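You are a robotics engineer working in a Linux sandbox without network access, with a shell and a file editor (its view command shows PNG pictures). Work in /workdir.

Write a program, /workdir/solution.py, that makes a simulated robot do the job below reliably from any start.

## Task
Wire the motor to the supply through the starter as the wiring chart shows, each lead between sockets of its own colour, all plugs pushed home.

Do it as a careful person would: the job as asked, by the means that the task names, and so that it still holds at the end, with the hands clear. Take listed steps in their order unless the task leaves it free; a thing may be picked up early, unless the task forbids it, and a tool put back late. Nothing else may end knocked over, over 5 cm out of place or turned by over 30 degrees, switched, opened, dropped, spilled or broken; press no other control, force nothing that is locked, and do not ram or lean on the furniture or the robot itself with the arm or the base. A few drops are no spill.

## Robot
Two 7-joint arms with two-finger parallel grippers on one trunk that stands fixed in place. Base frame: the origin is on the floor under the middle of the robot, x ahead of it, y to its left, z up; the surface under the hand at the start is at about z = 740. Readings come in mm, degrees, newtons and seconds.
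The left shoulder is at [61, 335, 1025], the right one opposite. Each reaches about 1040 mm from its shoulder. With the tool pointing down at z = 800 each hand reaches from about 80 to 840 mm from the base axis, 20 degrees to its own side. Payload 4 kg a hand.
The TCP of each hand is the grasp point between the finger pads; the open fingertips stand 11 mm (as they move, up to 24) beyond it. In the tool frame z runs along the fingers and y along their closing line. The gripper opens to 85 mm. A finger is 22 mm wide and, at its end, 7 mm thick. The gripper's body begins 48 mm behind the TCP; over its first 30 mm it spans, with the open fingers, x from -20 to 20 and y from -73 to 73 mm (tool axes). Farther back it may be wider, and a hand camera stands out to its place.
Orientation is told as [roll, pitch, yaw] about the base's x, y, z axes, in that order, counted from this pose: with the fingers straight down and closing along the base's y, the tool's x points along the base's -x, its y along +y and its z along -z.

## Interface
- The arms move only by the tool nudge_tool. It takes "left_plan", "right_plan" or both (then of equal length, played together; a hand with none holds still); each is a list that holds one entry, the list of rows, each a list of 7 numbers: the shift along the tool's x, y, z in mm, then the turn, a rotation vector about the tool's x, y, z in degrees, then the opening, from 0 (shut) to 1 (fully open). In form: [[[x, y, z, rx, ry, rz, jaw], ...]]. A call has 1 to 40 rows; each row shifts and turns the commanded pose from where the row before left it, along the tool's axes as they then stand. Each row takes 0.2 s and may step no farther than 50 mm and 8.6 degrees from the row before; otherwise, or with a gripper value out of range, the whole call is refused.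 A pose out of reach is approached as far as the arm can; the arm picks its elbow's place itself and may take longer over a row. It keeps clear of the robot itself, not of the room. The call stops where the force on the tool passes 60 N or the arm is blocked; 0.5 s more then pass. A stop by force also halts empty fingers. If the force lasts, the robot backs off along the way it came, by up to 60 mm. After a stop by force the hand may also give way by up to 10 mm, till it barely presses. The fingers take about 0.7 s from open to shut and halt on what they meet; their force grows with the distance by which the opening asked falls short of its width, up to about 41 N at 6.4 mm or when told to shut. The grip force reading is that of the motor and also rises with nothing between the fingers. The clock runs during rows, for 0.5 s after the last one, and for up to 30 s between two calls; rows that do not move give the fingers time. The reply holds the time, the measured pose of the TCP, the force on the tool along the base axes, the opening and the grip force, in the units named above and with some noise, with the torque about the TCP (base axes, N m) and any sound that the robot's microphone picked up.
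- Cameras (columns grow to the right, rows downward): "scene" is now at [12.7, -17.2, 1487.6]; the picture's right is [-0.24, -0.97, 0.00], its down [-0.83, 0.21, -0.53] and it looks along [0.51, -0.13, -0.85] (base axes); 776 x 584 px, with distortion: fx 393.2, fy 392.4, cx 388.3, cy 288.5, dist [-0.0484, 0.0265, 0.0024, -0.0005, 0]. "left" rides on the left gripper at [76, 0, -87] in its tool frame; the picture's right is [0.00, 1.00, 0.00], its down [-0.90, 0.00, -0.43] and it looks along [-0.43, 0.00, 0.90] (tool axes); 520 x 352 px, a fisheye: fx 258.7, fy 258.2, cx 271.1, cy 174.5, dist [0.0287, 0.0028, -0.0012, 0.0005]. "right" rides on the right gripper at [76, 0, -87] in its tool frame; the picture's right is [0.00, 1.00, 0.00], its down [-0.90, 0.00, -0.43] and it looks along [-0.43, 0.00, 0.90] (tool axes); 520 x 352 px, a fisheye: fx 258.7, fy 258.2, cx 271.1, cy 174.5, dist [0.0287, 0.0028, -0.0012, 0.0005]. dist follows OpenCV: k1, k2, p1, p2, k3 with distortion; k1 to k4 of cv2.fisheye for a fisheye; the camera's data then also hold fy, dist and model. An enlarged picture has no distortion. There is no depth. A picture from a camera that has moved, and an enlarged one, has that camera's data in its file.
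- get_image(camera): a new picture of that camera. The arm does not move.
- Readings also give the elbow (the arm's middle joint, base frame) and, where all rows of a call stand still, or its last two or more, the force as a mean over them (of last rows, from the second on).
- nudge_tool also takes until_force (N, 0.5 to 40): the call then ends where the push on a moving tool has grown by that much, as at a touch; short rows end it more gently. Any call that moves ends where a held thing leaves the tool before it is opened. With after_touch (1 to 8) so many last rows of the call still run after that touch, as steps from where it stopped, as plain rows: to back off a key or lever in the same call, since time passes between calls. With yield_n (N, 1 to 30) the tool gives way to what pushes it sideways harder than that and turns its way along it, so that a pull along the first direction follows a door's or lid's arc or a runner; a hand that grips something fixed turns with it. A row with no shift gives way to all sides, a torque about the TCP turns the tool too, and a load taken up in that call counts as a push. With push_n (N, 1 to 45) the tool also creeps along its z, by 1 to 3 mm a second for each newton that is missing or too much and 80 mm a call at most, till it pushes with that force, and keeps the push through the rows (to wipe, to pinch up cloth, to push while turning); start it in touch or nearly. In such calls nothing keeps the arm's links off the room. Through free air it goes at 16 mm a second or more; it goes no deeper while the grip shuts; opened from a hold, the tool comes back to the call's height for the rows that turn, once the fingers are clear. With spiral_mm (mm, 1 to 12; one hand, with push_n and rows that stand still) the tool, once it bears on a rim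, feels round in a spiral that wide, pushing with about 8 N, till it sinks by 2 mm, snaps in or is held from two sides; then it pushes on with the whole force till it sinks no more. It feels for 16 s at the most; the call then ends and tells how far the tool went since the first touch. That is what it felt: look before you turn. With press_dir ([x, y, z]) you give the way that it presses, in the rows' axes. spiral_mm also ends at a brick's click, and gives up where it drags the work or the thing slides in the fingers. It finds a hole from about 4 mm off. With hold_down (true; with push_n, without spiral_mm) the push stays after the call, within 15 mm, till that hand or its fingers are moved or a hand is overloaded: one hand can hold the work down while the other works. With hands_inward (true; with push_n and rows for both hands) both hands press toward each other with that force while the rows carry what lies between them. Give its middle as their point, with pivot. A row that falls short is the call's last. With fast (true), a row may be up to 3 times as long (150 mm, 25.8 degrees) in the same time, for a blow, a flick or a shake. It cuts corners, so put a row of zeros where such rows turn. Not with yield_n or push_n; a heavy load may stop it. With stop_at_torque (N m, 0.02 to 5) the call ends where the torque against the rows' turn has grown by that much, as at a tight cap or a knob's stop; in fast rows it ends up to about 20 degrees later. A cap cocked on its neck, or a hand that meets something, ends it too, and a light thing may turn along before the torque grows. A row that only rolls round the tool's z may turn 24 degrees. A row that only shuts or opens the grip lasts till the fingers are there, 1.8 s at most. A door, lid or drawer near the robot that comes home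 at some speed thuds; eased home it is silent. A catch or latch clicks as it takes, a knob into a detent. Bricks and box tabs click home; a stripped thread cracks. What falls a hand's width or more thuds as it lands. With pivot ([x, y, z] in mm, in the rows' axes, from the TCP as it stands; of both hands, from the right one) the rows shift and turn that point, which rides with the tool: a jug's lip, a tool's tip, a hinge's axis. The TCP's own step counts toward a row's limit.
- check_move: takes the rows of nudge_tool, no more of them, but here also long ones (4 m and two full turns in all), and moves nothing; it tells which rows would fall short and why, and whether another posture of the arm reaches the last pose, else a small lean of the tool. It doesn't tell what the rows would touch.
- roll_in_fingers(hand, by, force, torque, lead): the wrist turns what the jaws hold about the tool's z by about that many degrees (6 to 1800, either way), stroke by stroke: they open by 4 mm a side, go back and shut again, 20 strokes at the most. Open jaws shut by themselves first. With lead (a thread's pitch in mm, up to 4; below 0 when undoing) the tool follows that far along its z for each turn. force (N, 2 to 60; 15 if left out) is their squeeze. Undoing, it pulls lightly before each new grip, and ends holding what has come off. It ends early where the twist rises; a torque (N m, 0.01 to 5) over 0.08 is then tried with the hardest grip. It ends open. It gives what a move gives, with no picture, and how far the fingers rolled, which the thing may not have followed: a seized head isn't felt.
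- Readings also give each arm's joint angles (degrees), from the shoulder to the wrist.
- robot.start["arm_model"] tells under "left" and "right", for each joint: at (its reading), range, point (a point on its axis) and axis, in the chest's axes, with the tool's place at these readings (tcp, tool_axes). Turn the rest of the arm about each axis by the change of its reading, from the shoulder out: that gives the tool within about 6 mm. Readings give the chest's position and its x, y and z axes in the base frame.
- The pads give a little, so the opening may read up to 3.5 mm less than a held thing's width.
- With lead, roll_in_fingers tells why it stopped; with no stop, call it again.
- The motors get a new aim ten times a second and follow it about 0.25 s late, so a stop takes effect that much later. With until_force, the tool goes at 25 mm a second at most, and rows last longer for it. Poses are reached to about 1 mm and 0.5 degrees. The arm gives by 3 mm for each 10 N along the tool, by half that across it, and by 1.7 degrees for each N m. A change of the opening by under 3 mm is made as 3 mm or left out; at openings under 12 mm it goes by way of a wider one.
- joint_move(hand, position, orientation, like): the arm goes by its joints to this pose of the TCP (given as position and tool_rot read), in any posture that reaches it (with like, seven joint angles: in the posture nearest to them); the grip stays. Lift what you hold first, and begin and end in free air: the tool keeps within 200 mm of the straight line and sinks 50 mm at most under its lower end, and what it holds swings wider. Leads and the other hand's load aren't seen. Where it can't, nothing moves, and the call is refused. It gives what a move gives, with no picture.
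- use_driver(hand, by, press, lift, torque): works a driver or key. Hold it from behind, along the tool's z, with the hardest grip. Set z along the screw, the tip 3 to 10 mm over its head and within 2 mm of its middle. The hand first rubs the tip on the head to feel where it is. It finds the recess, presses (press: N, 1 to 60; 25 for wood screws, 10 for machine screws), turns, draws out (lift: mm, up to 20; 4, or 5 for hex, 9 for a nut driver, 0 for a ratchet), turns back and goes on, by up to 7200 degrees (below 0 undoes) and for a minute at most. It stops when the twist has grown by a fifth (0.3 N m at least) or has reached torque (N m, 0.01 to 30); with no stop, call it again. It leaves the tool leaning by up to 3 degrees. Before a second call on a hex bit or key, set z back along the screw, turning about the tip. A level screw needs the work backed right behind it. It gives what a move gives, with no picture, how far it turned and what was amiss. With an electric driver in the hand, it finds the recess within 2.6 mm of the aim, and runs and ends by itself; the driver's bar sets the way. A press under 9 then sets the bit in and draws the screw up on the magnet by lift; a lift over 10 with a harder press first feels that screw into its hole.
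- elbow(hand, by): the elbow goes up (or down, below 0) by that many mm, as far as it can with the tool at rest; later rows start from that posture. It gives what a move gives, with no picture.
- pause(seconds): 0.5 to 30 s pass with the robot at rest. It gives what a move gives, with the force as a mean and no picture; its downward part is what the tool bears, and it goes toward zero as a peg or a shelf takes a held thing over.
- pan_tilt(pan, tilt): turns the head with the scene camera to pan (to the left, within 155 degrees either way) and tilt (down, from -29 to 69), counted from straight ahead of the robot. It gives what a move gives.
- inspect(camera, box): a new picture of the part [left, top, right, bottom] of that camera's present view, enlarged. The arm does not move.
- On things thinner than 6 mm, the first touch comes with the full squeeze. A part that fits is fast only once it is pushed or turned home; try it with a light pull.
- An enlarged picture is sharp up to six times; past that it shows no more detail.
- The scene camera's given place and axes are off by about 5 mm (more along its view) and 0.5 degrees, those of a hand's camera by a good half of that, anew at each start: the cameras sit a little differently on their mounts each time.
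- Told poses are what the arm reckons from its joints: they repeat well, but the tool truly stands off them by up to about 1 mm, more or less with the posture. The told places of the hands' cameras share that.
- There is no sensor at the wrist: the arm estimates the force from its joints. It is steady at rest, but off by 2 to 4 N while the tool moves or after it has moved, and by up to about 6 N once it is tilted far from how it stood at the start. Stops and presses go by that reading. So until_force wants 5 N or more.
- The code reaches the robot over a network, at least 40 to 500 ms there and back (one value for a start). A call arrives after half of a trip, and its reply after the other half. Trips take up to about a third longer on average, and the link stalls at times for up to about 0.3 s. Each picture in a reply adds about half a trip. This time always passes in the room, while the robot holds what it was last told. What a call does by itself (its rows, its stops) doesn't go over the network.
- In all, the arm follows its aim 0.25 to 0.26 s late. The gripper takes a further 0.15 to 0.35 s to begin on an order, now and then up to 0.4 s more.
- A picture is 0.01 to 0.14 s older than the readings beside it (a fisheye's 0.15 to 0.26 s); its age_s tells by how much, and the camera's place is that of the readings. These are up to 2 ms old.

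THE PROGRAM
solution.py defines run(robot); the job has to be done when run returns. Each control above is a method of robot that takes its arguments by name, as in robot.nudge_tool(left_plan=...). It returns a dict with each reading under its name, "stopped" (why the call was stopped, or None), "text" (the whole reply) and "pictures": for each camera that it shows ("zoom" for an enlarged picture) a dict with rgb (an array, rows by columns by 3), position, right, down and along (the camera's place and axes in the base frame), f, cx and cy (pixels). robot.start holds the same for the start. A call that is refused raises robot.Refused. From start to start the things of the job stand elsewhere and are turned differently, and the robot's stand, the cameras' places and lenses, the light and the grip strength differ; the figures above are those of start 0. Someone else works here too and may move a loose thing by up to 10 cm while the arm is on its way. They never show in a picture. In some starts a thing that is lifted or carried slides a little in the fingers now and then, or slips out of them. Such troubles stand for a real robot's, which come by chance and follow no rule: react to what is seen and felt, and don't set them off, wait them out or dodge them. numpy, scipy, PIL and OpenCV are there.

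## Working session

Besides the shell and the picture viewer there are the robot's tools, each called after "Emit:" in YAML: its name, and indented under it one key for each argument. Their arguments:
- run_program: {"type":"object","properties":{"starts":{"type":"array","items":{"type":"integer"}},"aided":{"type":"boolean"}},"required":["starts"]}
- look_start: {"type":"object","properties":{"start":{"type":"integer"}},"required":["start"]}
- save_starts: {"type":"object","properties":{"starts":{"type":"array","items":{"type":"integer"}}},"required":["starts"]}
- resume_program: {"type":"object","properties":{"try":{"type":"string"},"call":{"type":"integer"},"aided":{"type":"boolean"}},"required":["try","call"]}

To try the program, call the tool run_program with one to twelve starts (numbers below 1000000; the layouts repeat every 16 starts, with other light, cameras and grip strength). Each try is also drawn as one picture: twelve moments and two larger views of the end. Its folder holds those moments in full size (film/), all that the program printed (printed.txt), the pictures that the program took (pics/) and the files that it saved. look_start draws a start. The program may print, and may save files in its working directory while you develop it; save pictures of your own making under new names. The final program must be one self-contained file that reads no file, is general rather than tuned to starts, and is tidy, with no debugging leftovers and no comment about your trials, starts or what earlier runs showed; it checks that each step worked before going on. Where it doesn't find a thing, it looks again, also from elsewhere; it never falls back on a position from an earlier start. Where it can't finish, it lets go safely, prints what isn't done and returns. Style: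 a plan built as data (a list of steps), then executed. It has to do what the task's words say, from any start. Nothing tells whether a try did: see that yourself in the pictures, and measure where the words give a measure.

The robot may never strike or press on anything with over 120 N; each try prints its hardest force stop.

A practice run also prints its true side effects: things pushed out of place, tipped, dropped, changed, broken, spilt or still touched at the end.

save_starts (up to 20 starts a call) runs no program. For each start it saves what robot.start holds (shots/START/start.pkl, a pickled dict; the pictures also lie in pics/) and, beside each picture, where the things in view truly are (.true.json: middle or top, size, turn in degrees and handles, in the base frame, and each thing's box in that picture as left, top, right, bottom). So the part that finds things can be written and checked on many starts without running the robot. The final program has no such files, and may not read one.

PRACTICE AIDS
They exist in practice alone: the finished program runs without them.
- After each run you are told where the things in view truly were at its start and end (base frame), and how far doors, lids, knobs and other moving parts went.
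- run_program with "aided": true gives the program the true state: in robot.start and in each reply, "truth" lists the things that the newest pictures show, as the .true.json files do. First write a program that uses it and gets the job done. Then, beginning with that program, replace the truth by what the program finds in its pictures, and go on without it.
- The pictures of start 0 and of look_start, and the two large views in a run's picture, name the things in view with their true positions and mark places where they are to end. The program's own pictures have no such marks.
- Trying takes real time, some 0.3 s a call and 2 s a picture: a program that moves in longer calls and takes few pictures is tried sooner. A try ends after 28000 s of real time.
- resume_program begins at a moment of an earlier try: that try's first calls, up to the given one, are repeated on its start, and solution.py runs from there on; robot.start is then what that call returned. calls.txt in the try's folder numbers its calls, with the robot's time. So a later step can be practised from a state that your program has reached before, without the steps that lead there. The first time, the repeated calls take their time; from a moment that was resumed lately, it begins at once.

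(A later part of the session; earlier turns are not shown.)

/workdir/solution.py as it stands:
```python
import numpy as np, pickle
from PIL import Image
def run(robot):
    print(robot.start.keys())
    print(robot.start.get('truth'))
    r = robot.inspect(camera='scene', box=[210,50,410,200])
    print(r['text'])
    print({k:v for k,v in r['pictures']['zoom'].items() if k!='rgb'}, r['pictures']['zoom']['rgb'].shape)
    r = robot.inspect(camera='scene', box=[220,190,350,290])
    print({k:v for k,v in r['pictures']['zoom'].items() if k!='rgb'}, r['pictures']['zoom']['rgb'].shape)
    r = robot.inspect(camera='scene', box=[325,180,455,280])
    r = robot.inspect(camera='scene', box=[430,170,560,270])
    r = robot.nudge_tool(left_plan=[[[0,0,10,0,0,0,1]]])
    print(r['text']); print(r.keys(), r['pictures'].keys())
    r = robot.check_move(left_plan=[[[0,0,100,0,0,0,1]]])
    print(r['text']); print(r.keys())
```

```bash
cd /workdir; ls -R runs | head -50; cat runs/002_start0/calls.txt; head -c 600 runs/002_start0/printed.txt; python3 -c "
from PIL import Image
import glob
fs=sorted(glob.glob('runs/002_start0/pics/*zoom*.png'))
im=Image.new('RGB',(776*2,584*2))
for i,f in enumerate(fs[:4]):
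    im.paste(Image.open(f),((i%2)*776,(i//2)*584))
im.save('tmp/a.png')
"
```

```text
runs:
002_start0

runs/002_start0:
calls.txt
film
film.png
pics
printed.txt
solution.py

runs/002_start0/film:
00_0s.png
01_0s.png
02_0s.png
03_0s.png
04_0s.png
05_0s.png
06_3s.png
07_3s.png
08_3s.png
09_3s.png
10_3s.png
11_3s.png

runs/002_start0/pics:
000_left.json
000_left.png
000_right.json
000_right.png
000_scene.json
000_scene.png
001_zoom.json
001_zoom.png
002_zoom.json
002_zoom.png
003_zoom.json
003_zoom.png
004_zoom.json
004_zoom.png
1 0.1 s inspect
2 0.6 s inspect
3 0.9 s inspect
4 1.3 s inspect
5 2.4 s nudge_tool
6 2.7 s check_move
dict_keys(['stopped', 'text', 'time', 'left_position', 'left_tool_rot', 'left_force', 'left_torque', 'left_width', 'left_grip_force', 'left_joint angles', 'left_elbow', 'right_position', 'right_tool_rot', 'right_force', 'right_torque', 'right_width', 'right_grip_force', 'right_joint angles', 'right_elbow', 'chest position', 'chest axes', 'head pan, tilt', 'truth', 'pictures', 'arm_model'])
[{'name': 'yellow lead', 'centre': [395.0, -134.0, 743.0], 'corners': [[332.0, -161.0, 742.0], [479.0, -139.0, 747.0], [469.0, -94.0, 747.0], [328.0, -128.0, 742.0]], 'top_z': 747.0}, {'name': 'yellow plug',
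```

View /workdir/tmp/a.png

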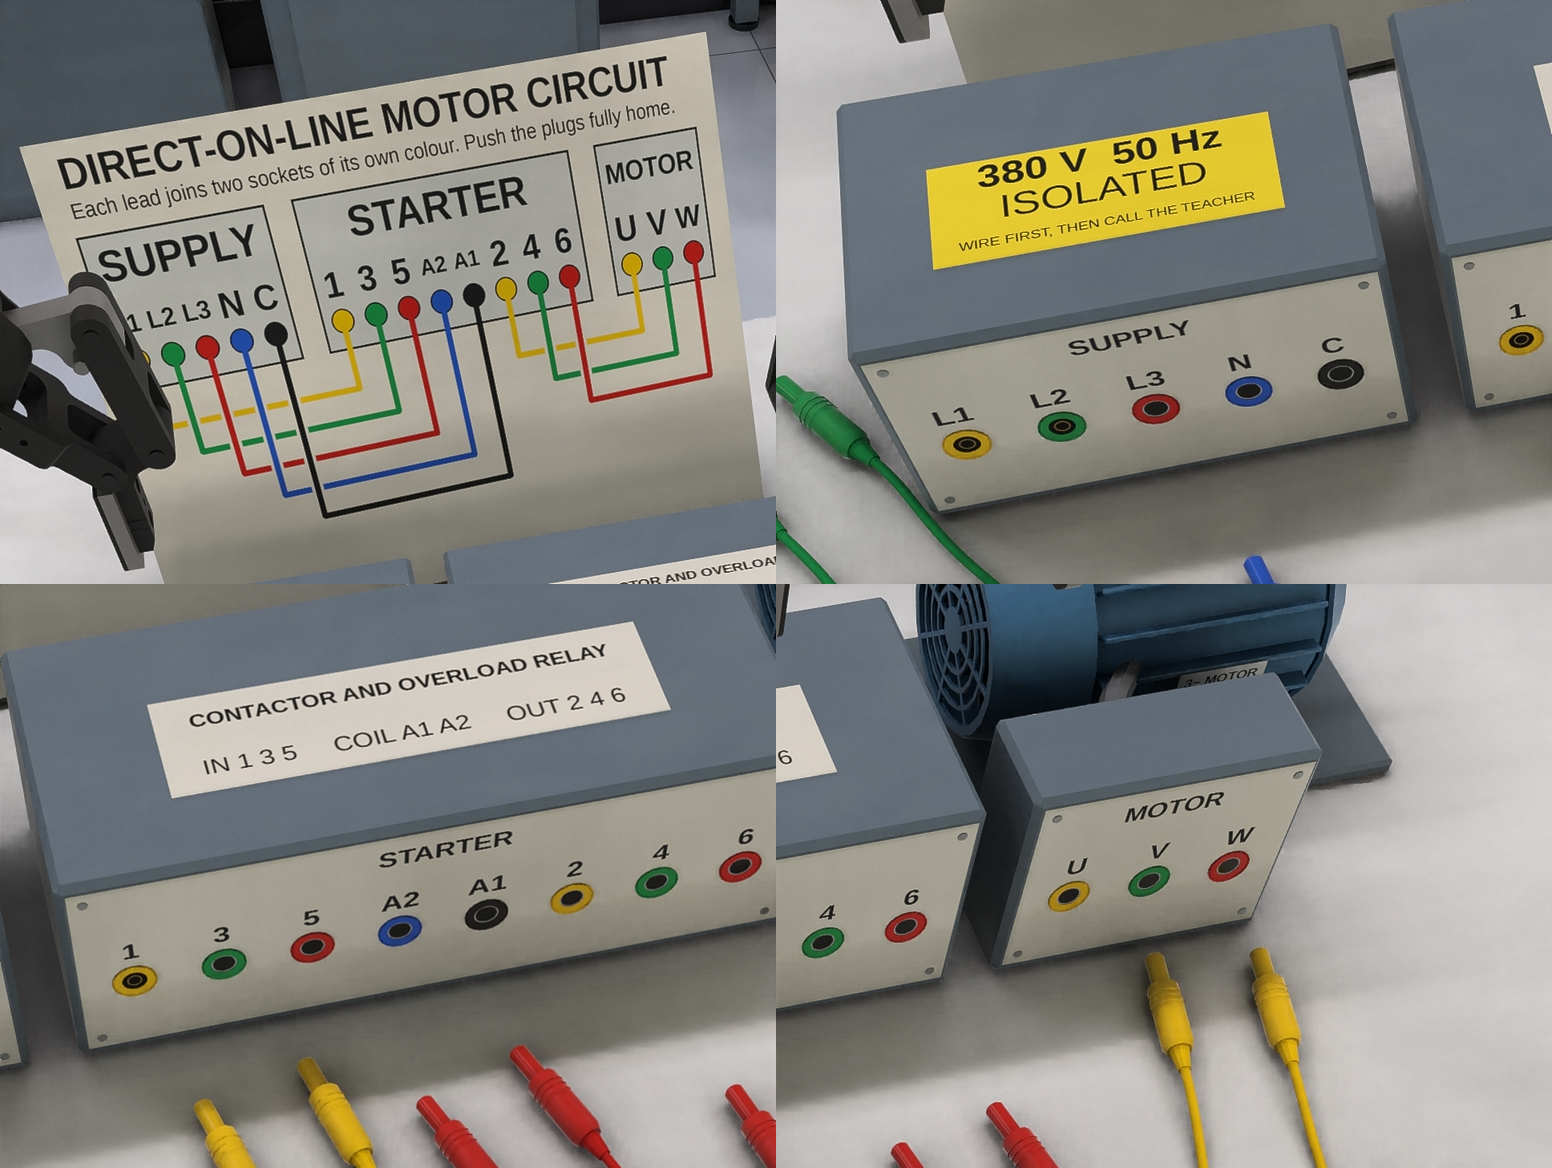

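```bash
cd /workdir; mkdir -p dev; cat > dev/lib0.py <<'EOF'
import numpy as np, cv2, time, pickle
from scipy.spatial.transform import Rotation as Rot
np.set_printoptions(precision=1, suppress=True, linewidth=160)
R0 = np.diag([-1.0, 1.0, -1.0])
def rpy_to_R(rpy): return Rot.from_euler('xyz', rpy, degrees=True).as_matrix() @ R0
def R_to_rpy(R): return Rot.from_matrix(R @ R0).as_euler('xyz', degrees=True)
def toolR(yaw, lean): return rpy_to_R([0, -lean, yaw])
class Bot:
    def __init__(s, robot):
        s.r = robot; s.last = robot.start; s.jaw = {h: min(1.0, robot.start[h+'_width']/85) for h in ('left','right')}
        for h in s.jaw:
            if robot.start[h+'_grip_force'] > 10: s.jaw[h] = 0
    def pose(s, h): return np.array(s.last[h+'_position']), rpy_to_R(s.last[h+'_tool_rot'])
    def rows(s, h, targets, step=40, astep=7, jaw=None):
        p, R = s.pose(h); rows = []
        if jaw is not None: s.jaw[h] = jaw
        for (q, Q) in targets:
            q = p if q is None else np.array(q, float); Q = R if Q is None else Q
            rv = Rot.from_matrix(R.T @ Q).as_rotvec()
            n = int(max(1, np.ceil(np.linalg.norm(q-p)/step), np.ceil(np.degrees(np.linalg.norm(rv))/astep)))
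            d = (q-p)/n; dR = Rot.from_rotvec(rv/n).as_matrix()
            for i in range(n):
                rows.append([*map(float, R.T @ d), *map(float, np.degrees(rv/n)), float(s.jaw[h])]); R = R @ dR
            p = q
        return rows
    def play(s, h, rows, **kw):
        t = time.time()
        for i in range(0, len(rows), 40):
            s.last = s.r.nudge_tool(**{h+'_plan': [rows[i:i+40]]}, **kw)
            if s.last['stopped']: break
        s.show(h, 'wall %.1f' % (time.time()-t))
        return s.last
    def show(s, h, x=''):
        L = s.last
        print('t', L['time'], h, L[h+'_position'], L[h+'_tool_rot'], 'F', L[h+'_force'], 'w', L[h+'_width'], L[h+'_grip_force'], L['stopped'], x)
    def move(s, h, p=None, R=None, jaw=None, step=40, astep=7, **kw):
        return s.play(h, s.rows(h, [(p, R)], step, astep, jaw), **kw)
    def grip(s, h, jaw):
        s.jaw[h] = jaw
        return s.play(h, [[0,0,0,0,0,0,float(jaw)]])
    def pic(s, cam, box=None):
        r = s.r.get_image(camera=cam) if box is None else s.r.inspect(camera=cam, box=box)
        s.truth = r.get('truth')
        return list(r['pictures'].values())[0]
    def tell(s):
        for t in s.truth or []:
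            if 'lead' not in t['name']: print('   ', t)
EOF
cat > dev/e1.py <<'EOF'
def run(robot):
    b = Bot(robot)
    b.move('right', [540,-250,900], toolR(0,20))
    b.pic('right'); b.tell()
    b.move('right', [540,-330,820], toolR(0,30))
    b.pic('right'); b.tell()
    b.pic('right', [170,0,370,135]); b.tell()
    b.move('right', [540,-150,820], toolR(0,30))
    b.pic('right'); b.tell()
    b.move('left', [540,110,820], toolR(0,30))
    b.pic('left'); b.tell()
    b.pic('left', [170,0,370,135]); b.tell()
    b.pic('scene')
    b.move('left', [500,94,820], toolR(14,0), jaw=0.4)
    b.pic('left'); b.tell()
    b.pic('left', [170,50,370,185]); b.tell()
EOF
cat dev/lib0.py dev/e1.py > solution.py
```

```text
(no output)
```

Emit:
run_program:
  starts: [0]
  aided: true

```text
start 0: the program ran to its end; ended at 15 s after 14 calls; force stops 0; side effects: none; picture: runs/003_start0/film.png
truly, at the start (base frame, mm): yellow lead middle [395.0, -134.0, 743.0]; yellow plug middle [502.0, -87.0, 747.0], turned -77.0 degrees; yellow plug middle [512.0, -132.0, 747.0], turned -77.0 degrees; green lead middle [513.0, 175.0, 743.0]; green plug middle [596.0, 255.0, 747.0], turned -54.0 degrees; green plug middle [623.0, 218.0, 747.0], turned -54.0 degrees; red lead middle [352.0, -344.0, 743.0]; red plug middle [459.0, -297.0, 747.0], turned -77.0 degrees; red plug middle [469.0, -342.0, 747.0], turned -77.0 degrees; blue lead middle [371.0, 44.0, 743.0]; blue plug middle [477.0, 94.0, 747.0], turned -76.0 degrees; blue plug middle [487.0, 50.0, 747.0], turned -76.0 degrees; black lead middle [280.0, -471.0, 743.0]; black plug middle [397.0, -470.0, 747.0], turned -100.0 degrees; black plug middle [388.0, -515.0, 747.0], turned -100.0 degrees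; yellow lead middle [411.0, -430.0, 743.0]
truly, at the end (base frame, mm): yellow lead middle [395.0, -134.0, 743.0]; yellow plug middle [502.0, -87.0, 747.0], turned -77.0 degrees; yellow plug middle [512.0, -132.0, 747.0], turned -77.0 degrees; green lead middle [513.0, 175.0, 743.0]; green plug middle [596.0, 255.0, 747.0], turned -54.0 degrees; green plug middle [623.0, 218.0, 747.0], turned -54.0 degrees; red lead middle [352.0, -344.0, 743.0]; red plug middle [459.0, -297.0, 747.0], turned -77.0 degrees; red plug middle [469.0, -342.0, 747.0], turned -77.0 degrees; blue lead middle [371.0, 44.0, 743.0]; blue plug middle [477.0, 94.0, 747.0], turned -76.0 degrees; blue plug middle [487.0, 50.0, 747.0], turned -76.0 degrees; black lead middle [280.0, -471.0, 743.0]; black plug middle [397.0, -470.0, 747.0], turned -100.0 degrees; black plug middle [388.0, -515.0, 747.0], turned -100.0 degrees; yellow lead middle [411.0, -430.0, 743.0]
4.0, 'tilt': 90, 'foot_top_z': [740.0, 754.0]}
    {'name': 'red plug', 'centre': [459.0, -297.0, 747.0], 'size': [14.0, 14.0, 51.0], 'yaw': -77.0, 'tilt': 90, 'foot_top_z': [740.0, 754.0]}
    {'name': 'red plug', 'centre': [469.0, -342.0, 747.0], 'size': [14.0, 14.0, 51.0], 'yaw': -77.0, 'tilt': 90, 'foot_top_z': [740.0, 754.0]}
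    {'name': 'blue plug', 'centre': [477.0, 94.0, 747.0], 'size': [14.0, 14.0, 51.0], 'yaw': -76.0, 'tilt': 90, 'foot_top_z': [740.0, 754.0]}
    {'name': 'blue plug', 'centre': [487.0, 50.0, 747.0], 'size': [14.0, 14.0, 51.0], 'yaw': -76.0, 'tilt': 90, 'foot_top_z': [740.0, 754.0]}
    {'name': 'black plug', 'centre': [397.0, -470.0, 747.0], 'size': [14.0, 14.0, 51.0], 'yaw': -100.0, 'tilt': 90, 'foot_top_z': [740.0, 754.0]}
    {'name': 'black plug', 'centre': [388.0, -515.0, 747.0], 'size': [14.0, 14.0, 51.0], 'yaw': -100.0, 'tilt': 90, 'foot_top_z': [740.0, 754.0]}
    {'name': 'yellow plug', 'centre': [528.0, -427.0, 747.0], 'size': [14.0, 14.0, 51.0], 'yaw': -100.0, 'tilt': 90, 'foot_top_z': [740.0, 754.0]}
    {'name': 'yellow plug', 'centre': [502.0, -87.0, 747.0], 'size': [14.0, 14.0, 51.0], 'yaw': -77.0, 'tilt': 90, 'foot_top_z': [740.0, 754.0]}
    {'name': 'yellow plug', 'centre': [512.0, -132.0, 747.0], 'size': [14.0, 14.0, 51.0], 'yaw': -77.0, 'tilt': 90, 'foot_top_z': [740.0, 754.0]}
    {'name': 'green plug', 'centre': [596.0, 255.0, 747.0], 'size': [14.0, 14.0, 51.0], 'yaw': -54.0, 'tilt': 90, 'foot_top_z': [740.0, 754.0]}
    {'name': 'red plug', 'centre': [459.0, -297.0, 747.0], 'size': [14.0, 14.0, 51.0], 'yaw': -77.0, 'tilt': 90, 'foot_top_z': [740.0, 754.0]}
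    {'name': 'red plug', 'centre': [469.0, -342.0, 747.0], 'size': [14.0, 14.0, 51.0], 'yaw': -77.0, 'tilt': 90, 'foot_top_z': [740.0, 754.0]}
    {'name': 'blue plug', 'centre': [477.0, 94.0, 747.0], 'size': [14.0, 14.0, 51.0], 'yaw': -76.0, 'tilt': 90, 'foot_top_z': [740.0, 754.0]}
    {'name': 'blue plug', 'centre': [487.0, 50.0, 747.0], 'size': [14.0, 14.0, 51.0], 'yaw': -76.0, 'tilt': 90, 'foot_top_z': [740.0, 754.0]}
    {'name': 'black plug', 'centre': [397.0, -470.0, 747.0], 'size': [14.0, 14.0, 51.0], 'yaw': -100.0, 'tilt': 90, 'foot_top_z': [740.0, 754.0]}
    {'name': 'black plug', 'centre': [388.0, -515.0, 747.0], 'size': [14.0, 14.0, 51.0], 'yaw': -100.0, 'tilt': 90, 'foot_top_z': [740.0, 754.0]}
    {'name': 'yellow plug', 'centre': [528.0, -427.0, 747.0], 'size': [14.0, 14.0, 51.0], 'yaw': -100.0, 'tilt': 90, 'foot_top_z': [740.0, 754.0]}
```

```bash
cd /workdir; ls runs runs/*3_start0/pics; cut -c1-230 runs/003_start0/printed.txt | head -80
```

```text
runs:
002_start0
003_start0

runs/003_start0/pics:
000_left.json
000_left.png
000_right.json
000_right.png
000_scene.json
000_scene.png
002_right.json
002_right.png
004_right.json
004_right.png
005_zoom.json
005_zoom.png
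008_right.json
008_right.png
011_left.json
011_left.png
012_zoom.json
012_zoom.png
013_scene.json
013_scene.png
015_left.json
015_left.png
016_zoom.json
016_zoom.png
t 1.7 right [540.5, -249.4, 900.3] [-0.1, -20.2, 0.0] F [-1.3, -1.9, -2.0] w 85.2 0.0 None wall 0.9
    {'name': 'yellow plug', 'centre': [502.0, -87.0, 747.0], 'size': [14.0, 14.0, 51.0], 'yaw': -77.0, 'tilt': 90, 'foot_top_z': [740.0, 754.0]}
    {'name': 'yellow plug', 'centre': [512.0, -132.0, 747.0], 'size': [14.0, 14.0, 51.0], 'yaw': -77.0, 'tilt': 90, 'foot_top_z': [740.0, 754.0]}
    {'name': 'green plug', 'centre': [596.0, 255.0, 747.0], 'size': [14.0, 14.0, 51.0], 'yaw': -54.0, 'tilt': 90, 'foot_top_z': [740.0, 754.0]}
    {'name': 'green plug', 'centre': [623.0, 218.0, 747.0], 'size': [14.0, 14.0, 51.0], 'yaw': -54.0, 'tilt': 90, 'foot_top_z': [740.0, 754.0]}
    {'name': 'red plug', 'centre': [459.0, -297.0, 747.0], 'size': [14.0, 14.0, 51.0], 'yaw': -77.0, 'tilt': 90, 'foot_top_z': [740.0, 754.0]}
    {'name': 'red plug', 'centre': [469.0, -342.0, 747.0], 'size': [14.0, 14.0, 51.0], 'yaw': -77.0, 'tilt': 90, 'foot_top_z': [740.0, 754.0]}
    {'name': 'blue plug', 'centre': [477.0, 94.0, 747.0], 'size': [14.0, 14.0, 51.0], 'yaw': -76.0, 'tilt': 90, 'foot_top_z': [740.0, 754.0]}
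    {'name': 'blue plug', 'centre': [487.0, 50.0, 747.0], 'size': [14.0, 14.0, 51.0], 'yaw': -76.0, 'tilt': 90, 'foot_top_z': [740.0, 754.0]}
    {'name': 'black plug', 'centre': [397.0, -470.0, 747.0], 'size': [14.0, 14.0, 51.0], 'yaw': -100.0, 'tilt': 90, 'foot_top_z': [740.0, 754.0]}
    {'name': 'black plug', 'centre': [388.0, -515.0, 747.0], 'size': [14.0, 14.0, 51.0], 'yaw': -100.0, 'tilt': 90, 'foot_top_z': [740.0, 754.0]}
t 4.6 right [539.5, -330.6, 819.4] [0.0, -29.9, 0.0] F [-2.8, -2.0, -2.1] w 85.2 0.0 None wall 1.4
    {'name': 'yellow plug', 'centre': [502.0, -87.0, 747.0], 'size': [14.0, 14.0, 51.0], 'yaw': -77.0, 'tilt': 90, 'foot_top_z': [740.0, 754.0]}
    {'name': 'yellow plug', 'centre': [512.0, -132.0, 747.0], 'size': [14.0, 14.0, 51.0], 'yaw': -77.0, 'tilt': 90, 'foot_top_z': [740.0, 754.0]}
    {'name': 'green plug', 'centre': [596.0, 255.0, 747.0], 'size': [14.0, 14.0, 51.0], 'yaw': -54.0, 'tilt': 90, 'foot_top_z': [740.0, 754.0]}
    {'name': 'green plug', 'centre': [623.0, 218.0, 747.0], 'size': [14.0, 14.0, 51.0], 'yaw': -54.0, 'tilt': 90, 'foot_top_z': [740.0, 754.0]}
    {'name': 'red plug', 'centre': [459.0, -297.0, 747.0], 'size': [14.0, 14.0, 51.0], 'yaw': -77.0, 'tilt': 90, 'foot_top_z': [740.0, 754.0]}
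    {'name': 'red plug', 'centre': [469.0, -342.0, 747.0], 'size': [14.0, 14.0, 51.0], 'yaw': -77.0, 'tilt': 90, 'foot_top_z': [740.0, 754.0]}
    {'name': 'blue plug', 'centre': [477.0, 94.0, 747.0], 'size': [14.0, 14.0, 51.0], 'yaw': -76.0, 'tilt': 90, 'foot_top_z': [740.0, 754.0]}
    {'name': 'blue plug', 'centre': [487.0, 50.0, 747.0], 'size': [14.0, 14.0, 51.0], 'yaw': -76.0, 'tilt': 90, 'foot_top_z': [740.0, 754.0]}
    {'name': 'black plug', 'centre': [397.0, -470.0, 747.0], 'size': [14.0, 14.0, 51.0], 'yaw': -100.0, 'tilt': 90, 'foot_top_z': [740.0, 754.0]}
    {'name': 'black plug', 'centre': [388.0, -515.0, 747.0], 'size': [14.0, 14.0, 51.0], 'yaw': -100.0, 'tilt': 90, 'foot_top_z': [740.0, 754.0]}
    {'name': 'yellow plug', 'centre': [502.0, -87.0, 747.0], 'size': [14.0, 14.0, 51.0], 'yaw': -77.0, 'tilt': 90, 'foot_top_z': [740.0, 754.0]}
    {'name': 'yellow plug', 'centre': [512.0, -132.0, 747.0], 'size': [14.0, 14.0, 51.0], 'yaw': -77.0, 'tilt': 90, 'foot_top_z': [740.0, 754.0]}
    {'name': 'green plug', 'centre': [596.0, 255.0, 747.0], 'size': [14.0, 14.0, 51.0], 'yaw': -54.0, 'tilt': 90, 'foot_top_z': [740.0, 754.0]}
    {'name': 'green plug', 'centre': [623.0, 218.0, 747.0], 'size': [14.0, 14.0, 51.0], 'yaw': -54.0, 'tilt': 90, 'foot_top_z': [740.0, 754.0]}
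    {'name': 'red plug', 'centre': [459.0, -297.0, 747.0], 'size': [14.0, 14.0, 51.0], 'yaw': -77.0, 'tilt': 90, 'foot_top_z': [740.0, 754.0]}
    {'name': 'red plug', 'centre': [469.0, -342.0, 747.0], 'size': [14.0, 14.0, 51.0], 'yaw': -77.0, 'tilt': 90, 'foot_top_z': [740.0, 754.0]}
    {'name': 'blue plug', 'centre': [477.0, 94.0, 747.0], 'size': [14.0, 14.0, 51.0], 'yaw': -76.0, 'tilt': 90, 'foot_top_z': [740.0, 754.0]}
    {'name': 'blue plug', 'centre': [487.0, 50.0, 747.0], 'size': [14.0, 14.0, 51.0], 'yaw': -76.0, 'tilt': 90, 'foot_top_z': [740.0, 754.0]}
    {'name': 'black plug', 'centre': [397.0, -470.0, 747.0], 'size': [14.0, 14.0, 51.0], 'yaw': -100.0, 'tilt': 90, 'foot_top_z': [740.0, 754.0]}
    {'name': 'black plug', 'centre': [388.0, -515.0, 747.0], 'size': [14.0, 14.0, 51.0], 'yaw': -100.0, 'tilt': 90, 'foot_top_z': [740.0, 754.0]}
t 7.9 right [539.6, -150.7, 820.9] [0.0, -29.9, 0.0] F [-0.9, -1.6, -1.3] w 85.2 0.2 None wall 1.7
    {'name': 'yellow plug', 'centre': [502.0, -87.0, 747.0], 'size': [14.0, 14.0, 51.0], 'yaw': -77.0, 'tilt': 90, 'foot_top_z': [740.0, 754.0]}
    {'name': 'yellow plug', 'centre': [512.0, -132.0, 747.0], 'size': [14.0, 14.0, 51.0], 'yaw': -77.0, 'tilt': 90, 'foot_top_z': [740.0, 754.0]}
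    {'name': 'green plug', 'centre': [596.0, 255.0, 747.0], 'size': [14.0, 14.0, 51.0], 'yaw': -54.0, 'tilt': 90, 'foot_top_z': [740.0, 754.0]}
    {'name': 'green plug', 'centre': [623.0, 218.0, 747.0], 'size': [14.0, 14.0, 51.0], 'yaw': -54.0, 'tilt': 90, 'foot_top_z': [740.0, 754.0]}
    {'name': 'red plug', 'centre': [459.0, -297.0, 747.0], 'size': [14.0, 14.0, 51.0], 'yaw': -77.0, 'tilt': 90, 'foot_top_z': [740.0, 754.0]}
    {'name': 'red plug', 'centre': [469.0, -342.0, 747.0], 'size': [14.0, 14.0, 51.0], 'yaw': -77.0, 'tilt': 90, 'foot_top_z': [740.0, 754.0]}
    {'name': 'blue plug', 'centre': [477.0, 94.0, 747.0], 'size': [14.0, 14.0, 51.0], 'yaw': -76.0, 'tilt': 90, 'foot_top_z': [740.0, 754.0]}
    {'name': 'blue plug', 'centre': [487.0, 50.0, 747.0], 'size': [14.0, 14.0, 51.0], 'yaw': -76.0, 'tilt': 90, 'foot_top_z': [740.0, 754.0]}
    {'name': 'black plug', 'centre': [397.0, -470.0, 747.0], 'size': [14.0, 14.0, 51.0], 'yaw': -100.0, 'tilt': 90, 'foot_top_z': [740.0, 754.0]}
    {'name': 'black plug', 'centre': [388.0, -515.0, 747.0], 'size': [14.0, 14.0, 51.0], 'yaw': -100.0, 'tilt': 90, 'foot_top_z': [740.0, 754.0]}
t 11.1 left [539.5, 110.5, 819.7] [0.0, -29.8, -0.1] F [2.4, 2.7, 0.7] w 85.2 0.1 None wall 1.7
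    {'name': 'yellow plug', 'centre': [502.0, -87.0, 747.0], 'size': [14.0, 14.0, 51.0], 'yaw': -77.0, 'tilt': 90, 'foot_top_z': [740.0, 754.0]}
    {'name': 'yellow plug', 'centre': [512.0, -132.0, 747.0], 'size': [14.0, 14.0, 51.0], 'yaw': -77.0, 'tilt': 90, 'foot_top_z': [740.0, 754.0]}
    {'name': 'green plug', 'centre': [596.0, 255.0, 747.0], 'size': [14.0, 14.0, 51.0], 'yaw': -54.0, 'tilt': 90, 'foot_top_z': [740.0, 754.0]}
    {'name': 'green plug', 'centre': [623.0, 218.0, 747.0], 'size': [14.0, 14.0, 51.0], 'yaw': -54.0, 'tilt': 90, 'foot_top_z': [740.0, 754.0]}
    {'name': 'red plug', 'centre': [459.0, -297.0, 747.0], 'size': [14.0, 14.0, 51.0], 'yaw': -77.0, 'tilt': 90, 'foot_top_z': [740.0, 754.0]}
    {'name': 'red plug', 'centre': [469.0, -342.0, 747.0], 'size': [14.0, 14.0, 51.0], 'yaw': -77.0, 'tilt': 90, 'foot_top_z': [740.0, 754.0]}
    {'name': 'blue plug', 'centre': [477.0, 94.0, 747.0], 'size': [14.0, 14.0, 51.0], 'yaw': -76.0, 'tilt': 90, 'foot_top_z': [740.0, 754.0]}
    {'name': 'blue plug', 'centre': [487.0, 50.0, 747.0], 'size': [14.0, 14.0, 51.0], 'yaw': -76.0, 'tilt': 90, 'foot_top_z': [740.0, 754.0]}
    {'name': 'black plug', 'centre': [397.0, -470.0, 747.0], 'size': [14.0, 14.0, 51.0], 'yaw': -100.0, 'tilt': 90, 'foot_top_z': [740.0, 754.0]}
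    {'name': 'black plug', 'centre': [388.0, -515.0, 747.0], 'size': [14.0, 14.0, 51.0], 'yaw': -100.0, 'tilt': 90, 'foot_top_z': [740.0, 754.0]}
    {'name': 'yellow plug', 'centre': [502.0, -87.0, 747.0], 'size': [14.0, 14.0, 51.0], 'yaw': -77.0, 'tilt': 90, 'foot_top_z': [740.0, 754.0]}
    {'name': 'yellow plug', 'centre': [512.0, -132.0, 747.0], 'size': [14.0, 14.0, 51.0], 'yaw': -77.0, 'tilt': 90, 'foot_top_z': [740.0, 754.0]}
    {'name': 'green plug', 'centre': [596.0, 255.0, 747.0], 'size': [14.0, 14.0, 51.0], 'yaw': -54.0, 'tilt': 90, 'foot_top_z': [740.0, 754.0]}
    {'name': 'green plug', 'centre': [623.0, 218.0, 747.0], 'size': [14.0, 14.0, 51.0], 'yaw': -54.0, 'tilt': 90, 'foot_top_z': [740.0, 754.0]}
    {'name': 'red plug', 'centre': [459.0, -297.0, 747.0], 'size': [14.0, 14.0, 51.0], 'yaw': -77.0, 'tilt': 90, 'foot_top_z': [740.0, 754.0]}
    {'name': 'red plug', 'centre': [469.0, -342.0, 747.0], 'size': [14.0, 14.0, 51.0], 'yaw': -77.0, 'tilt': 90, 'foot_top_z': [740.0, 754.0]}
    {'name': 'blue plug', 'centre': [477.0, 94.0, 747.0], 'size': [14.0, 14.0, 51.0], 'yaw': -76.0, 'tilt': 90, 'foot_top_z': [740.0, 754.0]}
    {'name': 'blue plug', 'centre': [487.0, 50.0, 747.0], 'size': [14.0, 14.0, 51.0], 'yaw': -76.0, 'tilt': 90, 'foot_top_z': [740.0, 754.0]}
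    {'name': 'black plug', 'centre': [397.0, -470.0, 747.0], 'size': [14.0, 14.0, 51.0], 'yaw': -100.0, 'tilt': 90, 'foot_top_z': [740.0, 754.0]}
    {'name': 'black plug', 'centre': [388.0, -515.0, 747.0], 'size': [14.0, 14.0, 51.0], 'yaw': -100.0, 'tilt': 90, 'foot_top_z': [740.0, 754.0]}
t 14.3 left [500.3, 93.3, 820.4] [-0.1, -0.1, 14.0] F [0.2, -1.2, 0.6] w 34.4 0.0 None wall 1.2
    {'name': 'yellow plug', 'centre': [502.0, -87.0, 747.0], 'size': [14.0, 14.0, 51.0], 'yaw': -77.0, 'tilt': 90, 'foot_top_z': [740.0, 754.0]}
    {'name': 'yellow plug', 'centre': [512.0, -132.0, 747.0], 'size': [14.0, 14.0, 51.0], 'yaw': -77.0, 'tilt': 90, 'foot_top_z': [740.0, 754.0]}
    {'name': 'green plug', 'centre': [596.0, 255.0, 747.0], 'size': [14.0, 14.0, 51.0], 'yaw': -54.0, 'tilt': 90, 'foot_top_z': [740.0, 754.0]}
    {'name': 'red plug', 'centre': [459.0, -297.0, 747.0], 'size': [14.0, 14.0, 51.0], 'yaw': -77.0, 'tilt': 90, 'foot_top_z': [740.0, 754.0]}
    {'name': 'red plug', 'centre': [469.0, -342.0, 747.0], 'size': [14.0, 14.0, 51.0], 'yaw': -77.0, 'tilt': 90, 'foot_top_z': [740.0, 754.0]}
    {'name': 'blue plug', 'centre': [477.0, 94.0, 747.0], 'size': [14.0, 14.0, 51.0], 'yaw': -76.0, 'tilt': 90, 'foot_top_z': [740.0, 754.0]}
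    {'name': 'blue plug', 'centre': [487.0, 50.0, 747.0], 'size': [14.0, 14.0, 51.0], 'yaw': -76.0, 'tilt': 90, 'foot_top_z': [740.0, 754.0]}
    {'name': 'black plug', 'centre': [397.0, -470.0, 747.0], 'size': [14.0, 14.0, 51.0], 'yaw': -100.0, 'tilt': 90, 'foot_top_z': [740.0, 754.0]}
    {'name': 'black plug', 'centre': [388.0, -515.0, 747.0], 'size': [14.0, 14.0, 51.0], 'yaw': -100.0, 'tilt': 90, 'foot_top_z': [740.0, 754.0]}
    {'name': 'yellow plug', 'centre': [528.0, -427.0, 747.0], 'size': [14.0, 14.0, 51.0], 'yaw': -100.0, 'tilt': 90, 'foot_top_z': [740.0, 754.0]}
    {'name': 'yellow plug', 'centre': [502.0, -87.0, 747.0], 'size': [14.0, 14.0, 51.0], 'yaw': -77.0, 'tilt': 90, 'foot_top_z': [740.0, 754.0]}
    {'name': 'yellow plug', 'centre': [512.0, -132.0, 747.0], 'size': [14.0, 14.0, 51.0], 'yaw': -77.0, 'tilt': 90, 'foot_top_z': [740.0, 754.0]}
    {'name': 'green plug', 'centre': [596.0, 255.0, 747.0], 'size': [14.0, 14.0, 51.0], 'yaw': -54.0, 'tilt': 90, 'foot_top_z': [740.0, 754.0]}
    {'name': 'red plug', 'centre': [459.0, -297.0, 747.0], 'size': [14.0, 14.0, 51.0], 'yaw': -77.0, 'tilt': 90, 'foot_top_z': [740.0, 754.0]}
    {'name': 'red plug', 'centre': [469.0, -342.0, 747.0], 'size': [14.0, 14.0, 51.0], 'yaw': -77.0, 'tilt': 90, 'foot_top_z': [740.0, 754.0]}
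```

```bash
cd /workdir; cat > dev/mont.py <<'EOF'
import sys,glob
from PIL import Image, ImageDraw
def mont(fs,out='tmp/a.png',cols=3,w=None):
    ims=[Image.open(f).convert('RGB') for f in fs]
    w=w or 520
    ims=[i.resize((w,int(i.height*w/i.width)),Image.LANCZOS) if i.width!=w else i for i in ims]
    h=max(i.height for i in ims); rows=(len(ims)+cols-1)//cols
    M=Image.new('RGB',(w*cols,h*rows))
    for k,(i,f) in enumerate(zip(ims,fs)):
        ImageDraw.Draw(i).text((3,3),f.split('/')[-1],fill=(255,0,255)); M.paste(i,((k%cols)*w,(k//cols)*h))
    M.save(out)
if __name__=='__main__':
    mont(sys.argv[3:],cols=int(sys.argv[1]),w=int(sys.argv[2]))
EOF
python3 dev/mont.py 3 520 runs/003_start0/pics/{002_right,004_right,005_zoom,008_right,011_left,012_zoom,013_scene,015_left,016_zoom}.png
```

```text
(no output)
```

View /workdir/tmp/a.png

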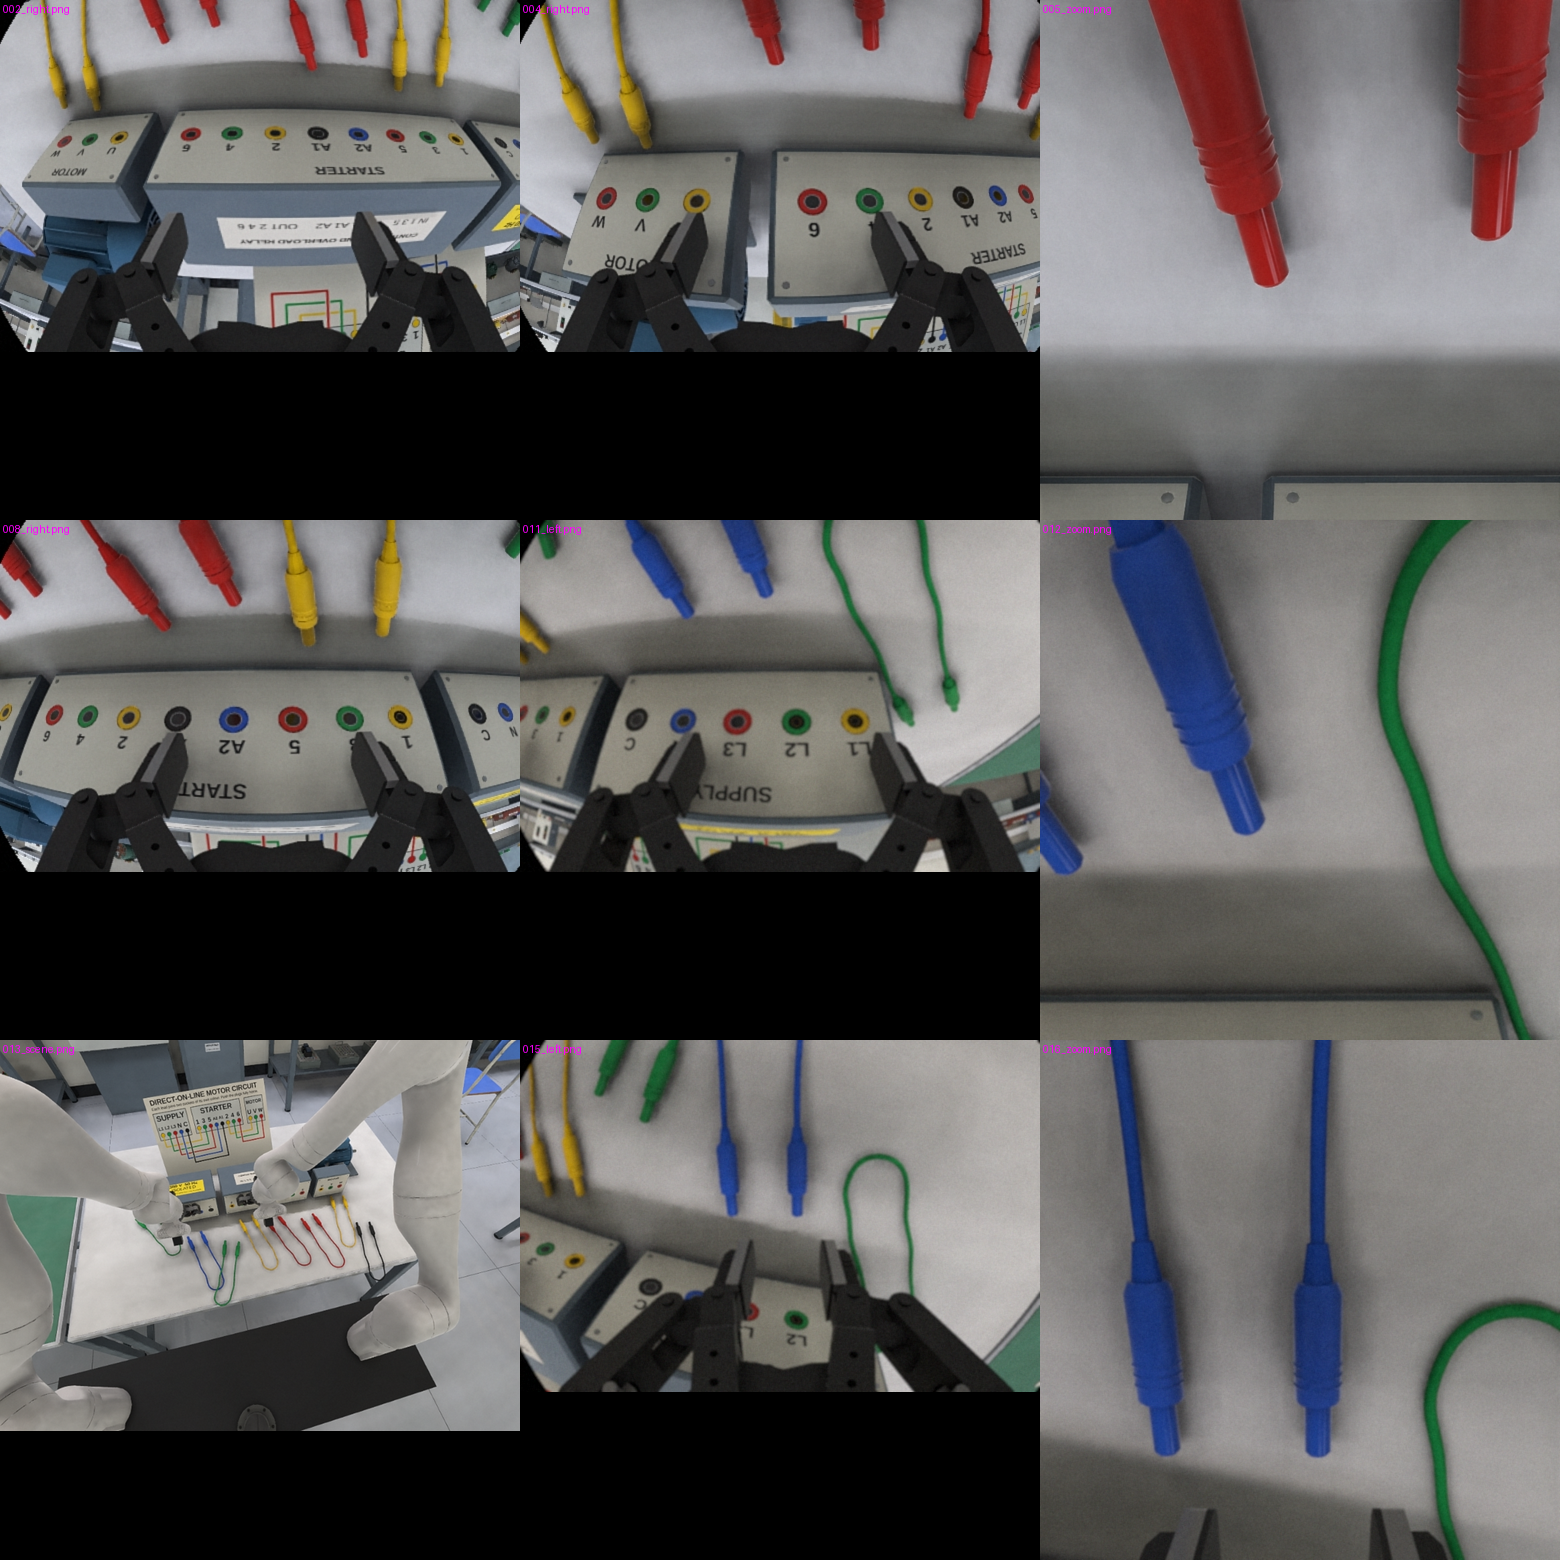

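```bash
cd /workdir; cat > dev/cam.py <<'EOF'
import numpy as np, cv2, json
from PIL import Image
np.set_printoptions(precision=1, suppress=True, linewidth=160)
def load(path):
    path=path.replace('.png','')
    d=json.load(open(path+'.json')); d={k:(np.array(v,float) if isinstance(v,list) else v) for k,v in d.items()}
    d['rgb']=np.array(Image.open(path+'.png').convert('RGB')); return d
def axes(p):
    A=np.array([p['right'],p['down'],p['along']],float); u,_,v=np.linalg.svd(A); return u@v
def K(p): return np.array([[p['f'],0,p['cx']],[0,p.get('fy',p['f']),p['cy']],[0,0,1.]])
def rays(p,uv):
    uv=np.array(uv,float).reshape(-1,1,2)
    if p.get('model')=='fisheye': n=cv2.fisheye.undistortPoints(uv,K(p),np.array(p['dist']))
    else: n=cv2.undistortPoints(uv,K(p),np.array(p.get('dist',np.zeros(5))))
    n=np.c_[n.reshape(-1,2),np.ones(len(uv))]; d=n@axes(p); return d/np.linalg.norm(d,axis=1)[:,None]
def project(p,P):
    c=(np.array(P,float).reshape(-1,3)-p['position'])@axes(p).T
    z=np.zeros(3)
    if p.get('model')=='fisheye': return cv2.fisheye.projectPoints(c.reshape(-1,1,3),z,z,K(p),np.array(p['dist']))[0].reshape(-1,2)
    return cv2.projectPoints(c,z,z,K(p),np.array(p.get('dist',np.zeros(5))))[0].reshape(-1,2)
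def tri(obs):
    A=np.zeros((3,3));b=np.zeros(3)
    for p,uv in obs:
        d=rays(p,uv)[0];M=np.eye(3)-np.outer(d,d);A+=M;b+=M@p['position']
    X=np.linalg.solve(A,b)
    return X,[np.linalg.norm(project(p,X)[0]-uv).round(1) for p,uv in obs]
def onz(p,uv,z):
    d=rays(p,uv); return p['position']+d*((z-p['position'][2])/d[:,2])[:,None]
EOF
cat > tmp/t1.py <<'EOF'
import sys; sys.path.insert(0,'dev')
from cam import *
a,b,c,l=[load('runs/003_start0/pics/'+n) for n in ['002_right','004_right','008_right','011_left']]
z=[load('runs/002_start0/pics/00%d_zoom'%i) for i in (2,3,4)]
print('6',tri([(a,(190,134)),(b,(292,201)),(c,(54,195))]))
print('4',tri([(a,(231,133)),(b,(349,200)),(c,(88,196))]))
print('2',tri([(a,(275,133)),(b,(399,199)),(c,(129,198))]))
print('A1',tri([(a,(318,133)),(b,(442,197)),(c,(177,198))]))
print('A2',tri([(a,(358,134)),(b,(477,195)),(c,(234,199))]))
print('5',tri([(a,(395,135)),(c,(292,199))]))
print('3',tri([(a,(427,137)),(c,(349,199))]))
print('1',tri([(a,(456,138)),(c,(400,198))]))
print('U',tri([(a,(119,137)),(b,(176,200))]))
print('V',tri([(a,(90,139)),(b,(128,200))]))
print('W',tri([(a,(64,141)),(b,(86,198))]))
for n,u,v in [('L1',(335,201),(190,444)),('L2',(276,201),(286,426)),('L3',(217,201),(380,408)),('N',(163,201),(472,391)),('C',(117,200),(564,374))]:
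    print(n,tri([(l,u),(z[0],v)]))
print('screw starter low right',tri([(b,(266,158)),(z[2],(154,387))]))
print('screw starter up right',tri([(b,(266,285)),(z[2],(186,252))]))
print('screw motor low left',tri([(b,(211,158)),(z[2],(241,370))]))
print('screw motor up left',tri([(b,(208,287)),(z[2],(281,235))]))
print('screw supply low left',tri([(l,(350,159)),(z[0],(173,499))]))
print('screw supply low right',tri([(l,(114,161)),(z[0],(616,415))]))
EOF
python3 tmp/t1.py
```

```text
6 (array([ 567.4, -319.8,  782.2]), [np.float64(0.8), np.float64(1.1), np.float64(1.5)])
4 (array([ 568.3, -284.2,  781.2]), [np.float64(1.2), np.float64(0.7), np.float64(1.6)])
2 (array([ 569.2, -248.1,  780.8]), [np.float64(1.1), np.float64(0.7), np.float64(1.8)])
A1 (array([ 568.8, -212.2,  780.4]), [np.float64(0.9), np.float64(0.6), np.float64(1.2)])
A2 (array([ 569.4, -175.8,  779.8]), [np.float64(1.1), np.float64(0.4), np.float64(1.9)])
5 (array([ 567.5, -140.6,  781.2]), [np.float64(1.1), np.float64(1.6)])
3 (array([ 567.7, -105.3,  781.4]), [np.float64(1.3), np.float64(1.9)])
1 (array([565. , -71.5, 783.2]), [np.float64(1.1), np.float64(1.8)])
U (array([ 566.5, -391.1,  782.2]), [np.float64(0.2), np.float64(0.4)])
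V (array([ 565.4, -425. ,  783.9]), [np.float64(0.3), np.float64(0.5)])
W (array([ 565.5, -461.8,  783.7]), [np.float64(0.5), np.float64(0.7)])
L1 (array([565. , 153.1, 784. ]), [np.float64(5.8), np.float64(9.7)])
L2 (array([559.3, 116.5, 788.3]), [np.float64(5.4), np.float64(8.4)])
L3 (array([557.4,  82.1, 789.9]), [np.float64(3.7), np.float64(5.7)])
N (array([557.4,  48.2, 790. ]), [np.float64(1.7), np.float64(2.7)])
C (array([558.8,  13.7, 788.8]), [np.float64(0.0), np.float64(0.1)])
screw starter low right (array([ 576.5, -331.9,  735.7]), [np.float64(8.3), np.float64(14.4)])
screw starter up right (array([ 565.8, -329.3,  828.8]), [np.float64(11.8), np.float64(16.0)])
screw motor low left (array([ 566.2, -367.7,  745.9]), [np.float64(8.8), np.float64(14.5)])
screw motor up left (array([ 557.8, -360.9,  834.6]), [np.float64(3.7), np.float64(4.8)])
screw supply low left (array([570.5, 170.7, 746.2]), [np.float64(5.1), np.float64(9.8)])
screw supply low right (array([559.5,  -1.8, 756.4]), [np.float64(0.6), np.float64(1.2)])
```

```bash
cd /workdir; python3 -c "
from PIL import Image
im=Image.new('RGB',(1560,1056*2))
im.paste(Image.open('runs/003_start0/pics/002_right.png').resize((1560,1056),Image.BICUBIC),(0,0))
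im.paste(Image.open('runs/003_start0/pics/004_right.png').resize((1560,1056),Image.BICUBIC),(0,1056))
im.crop((0,200,1560,2112)).save('tmp/a.png')"
```

```text
(no output)
```

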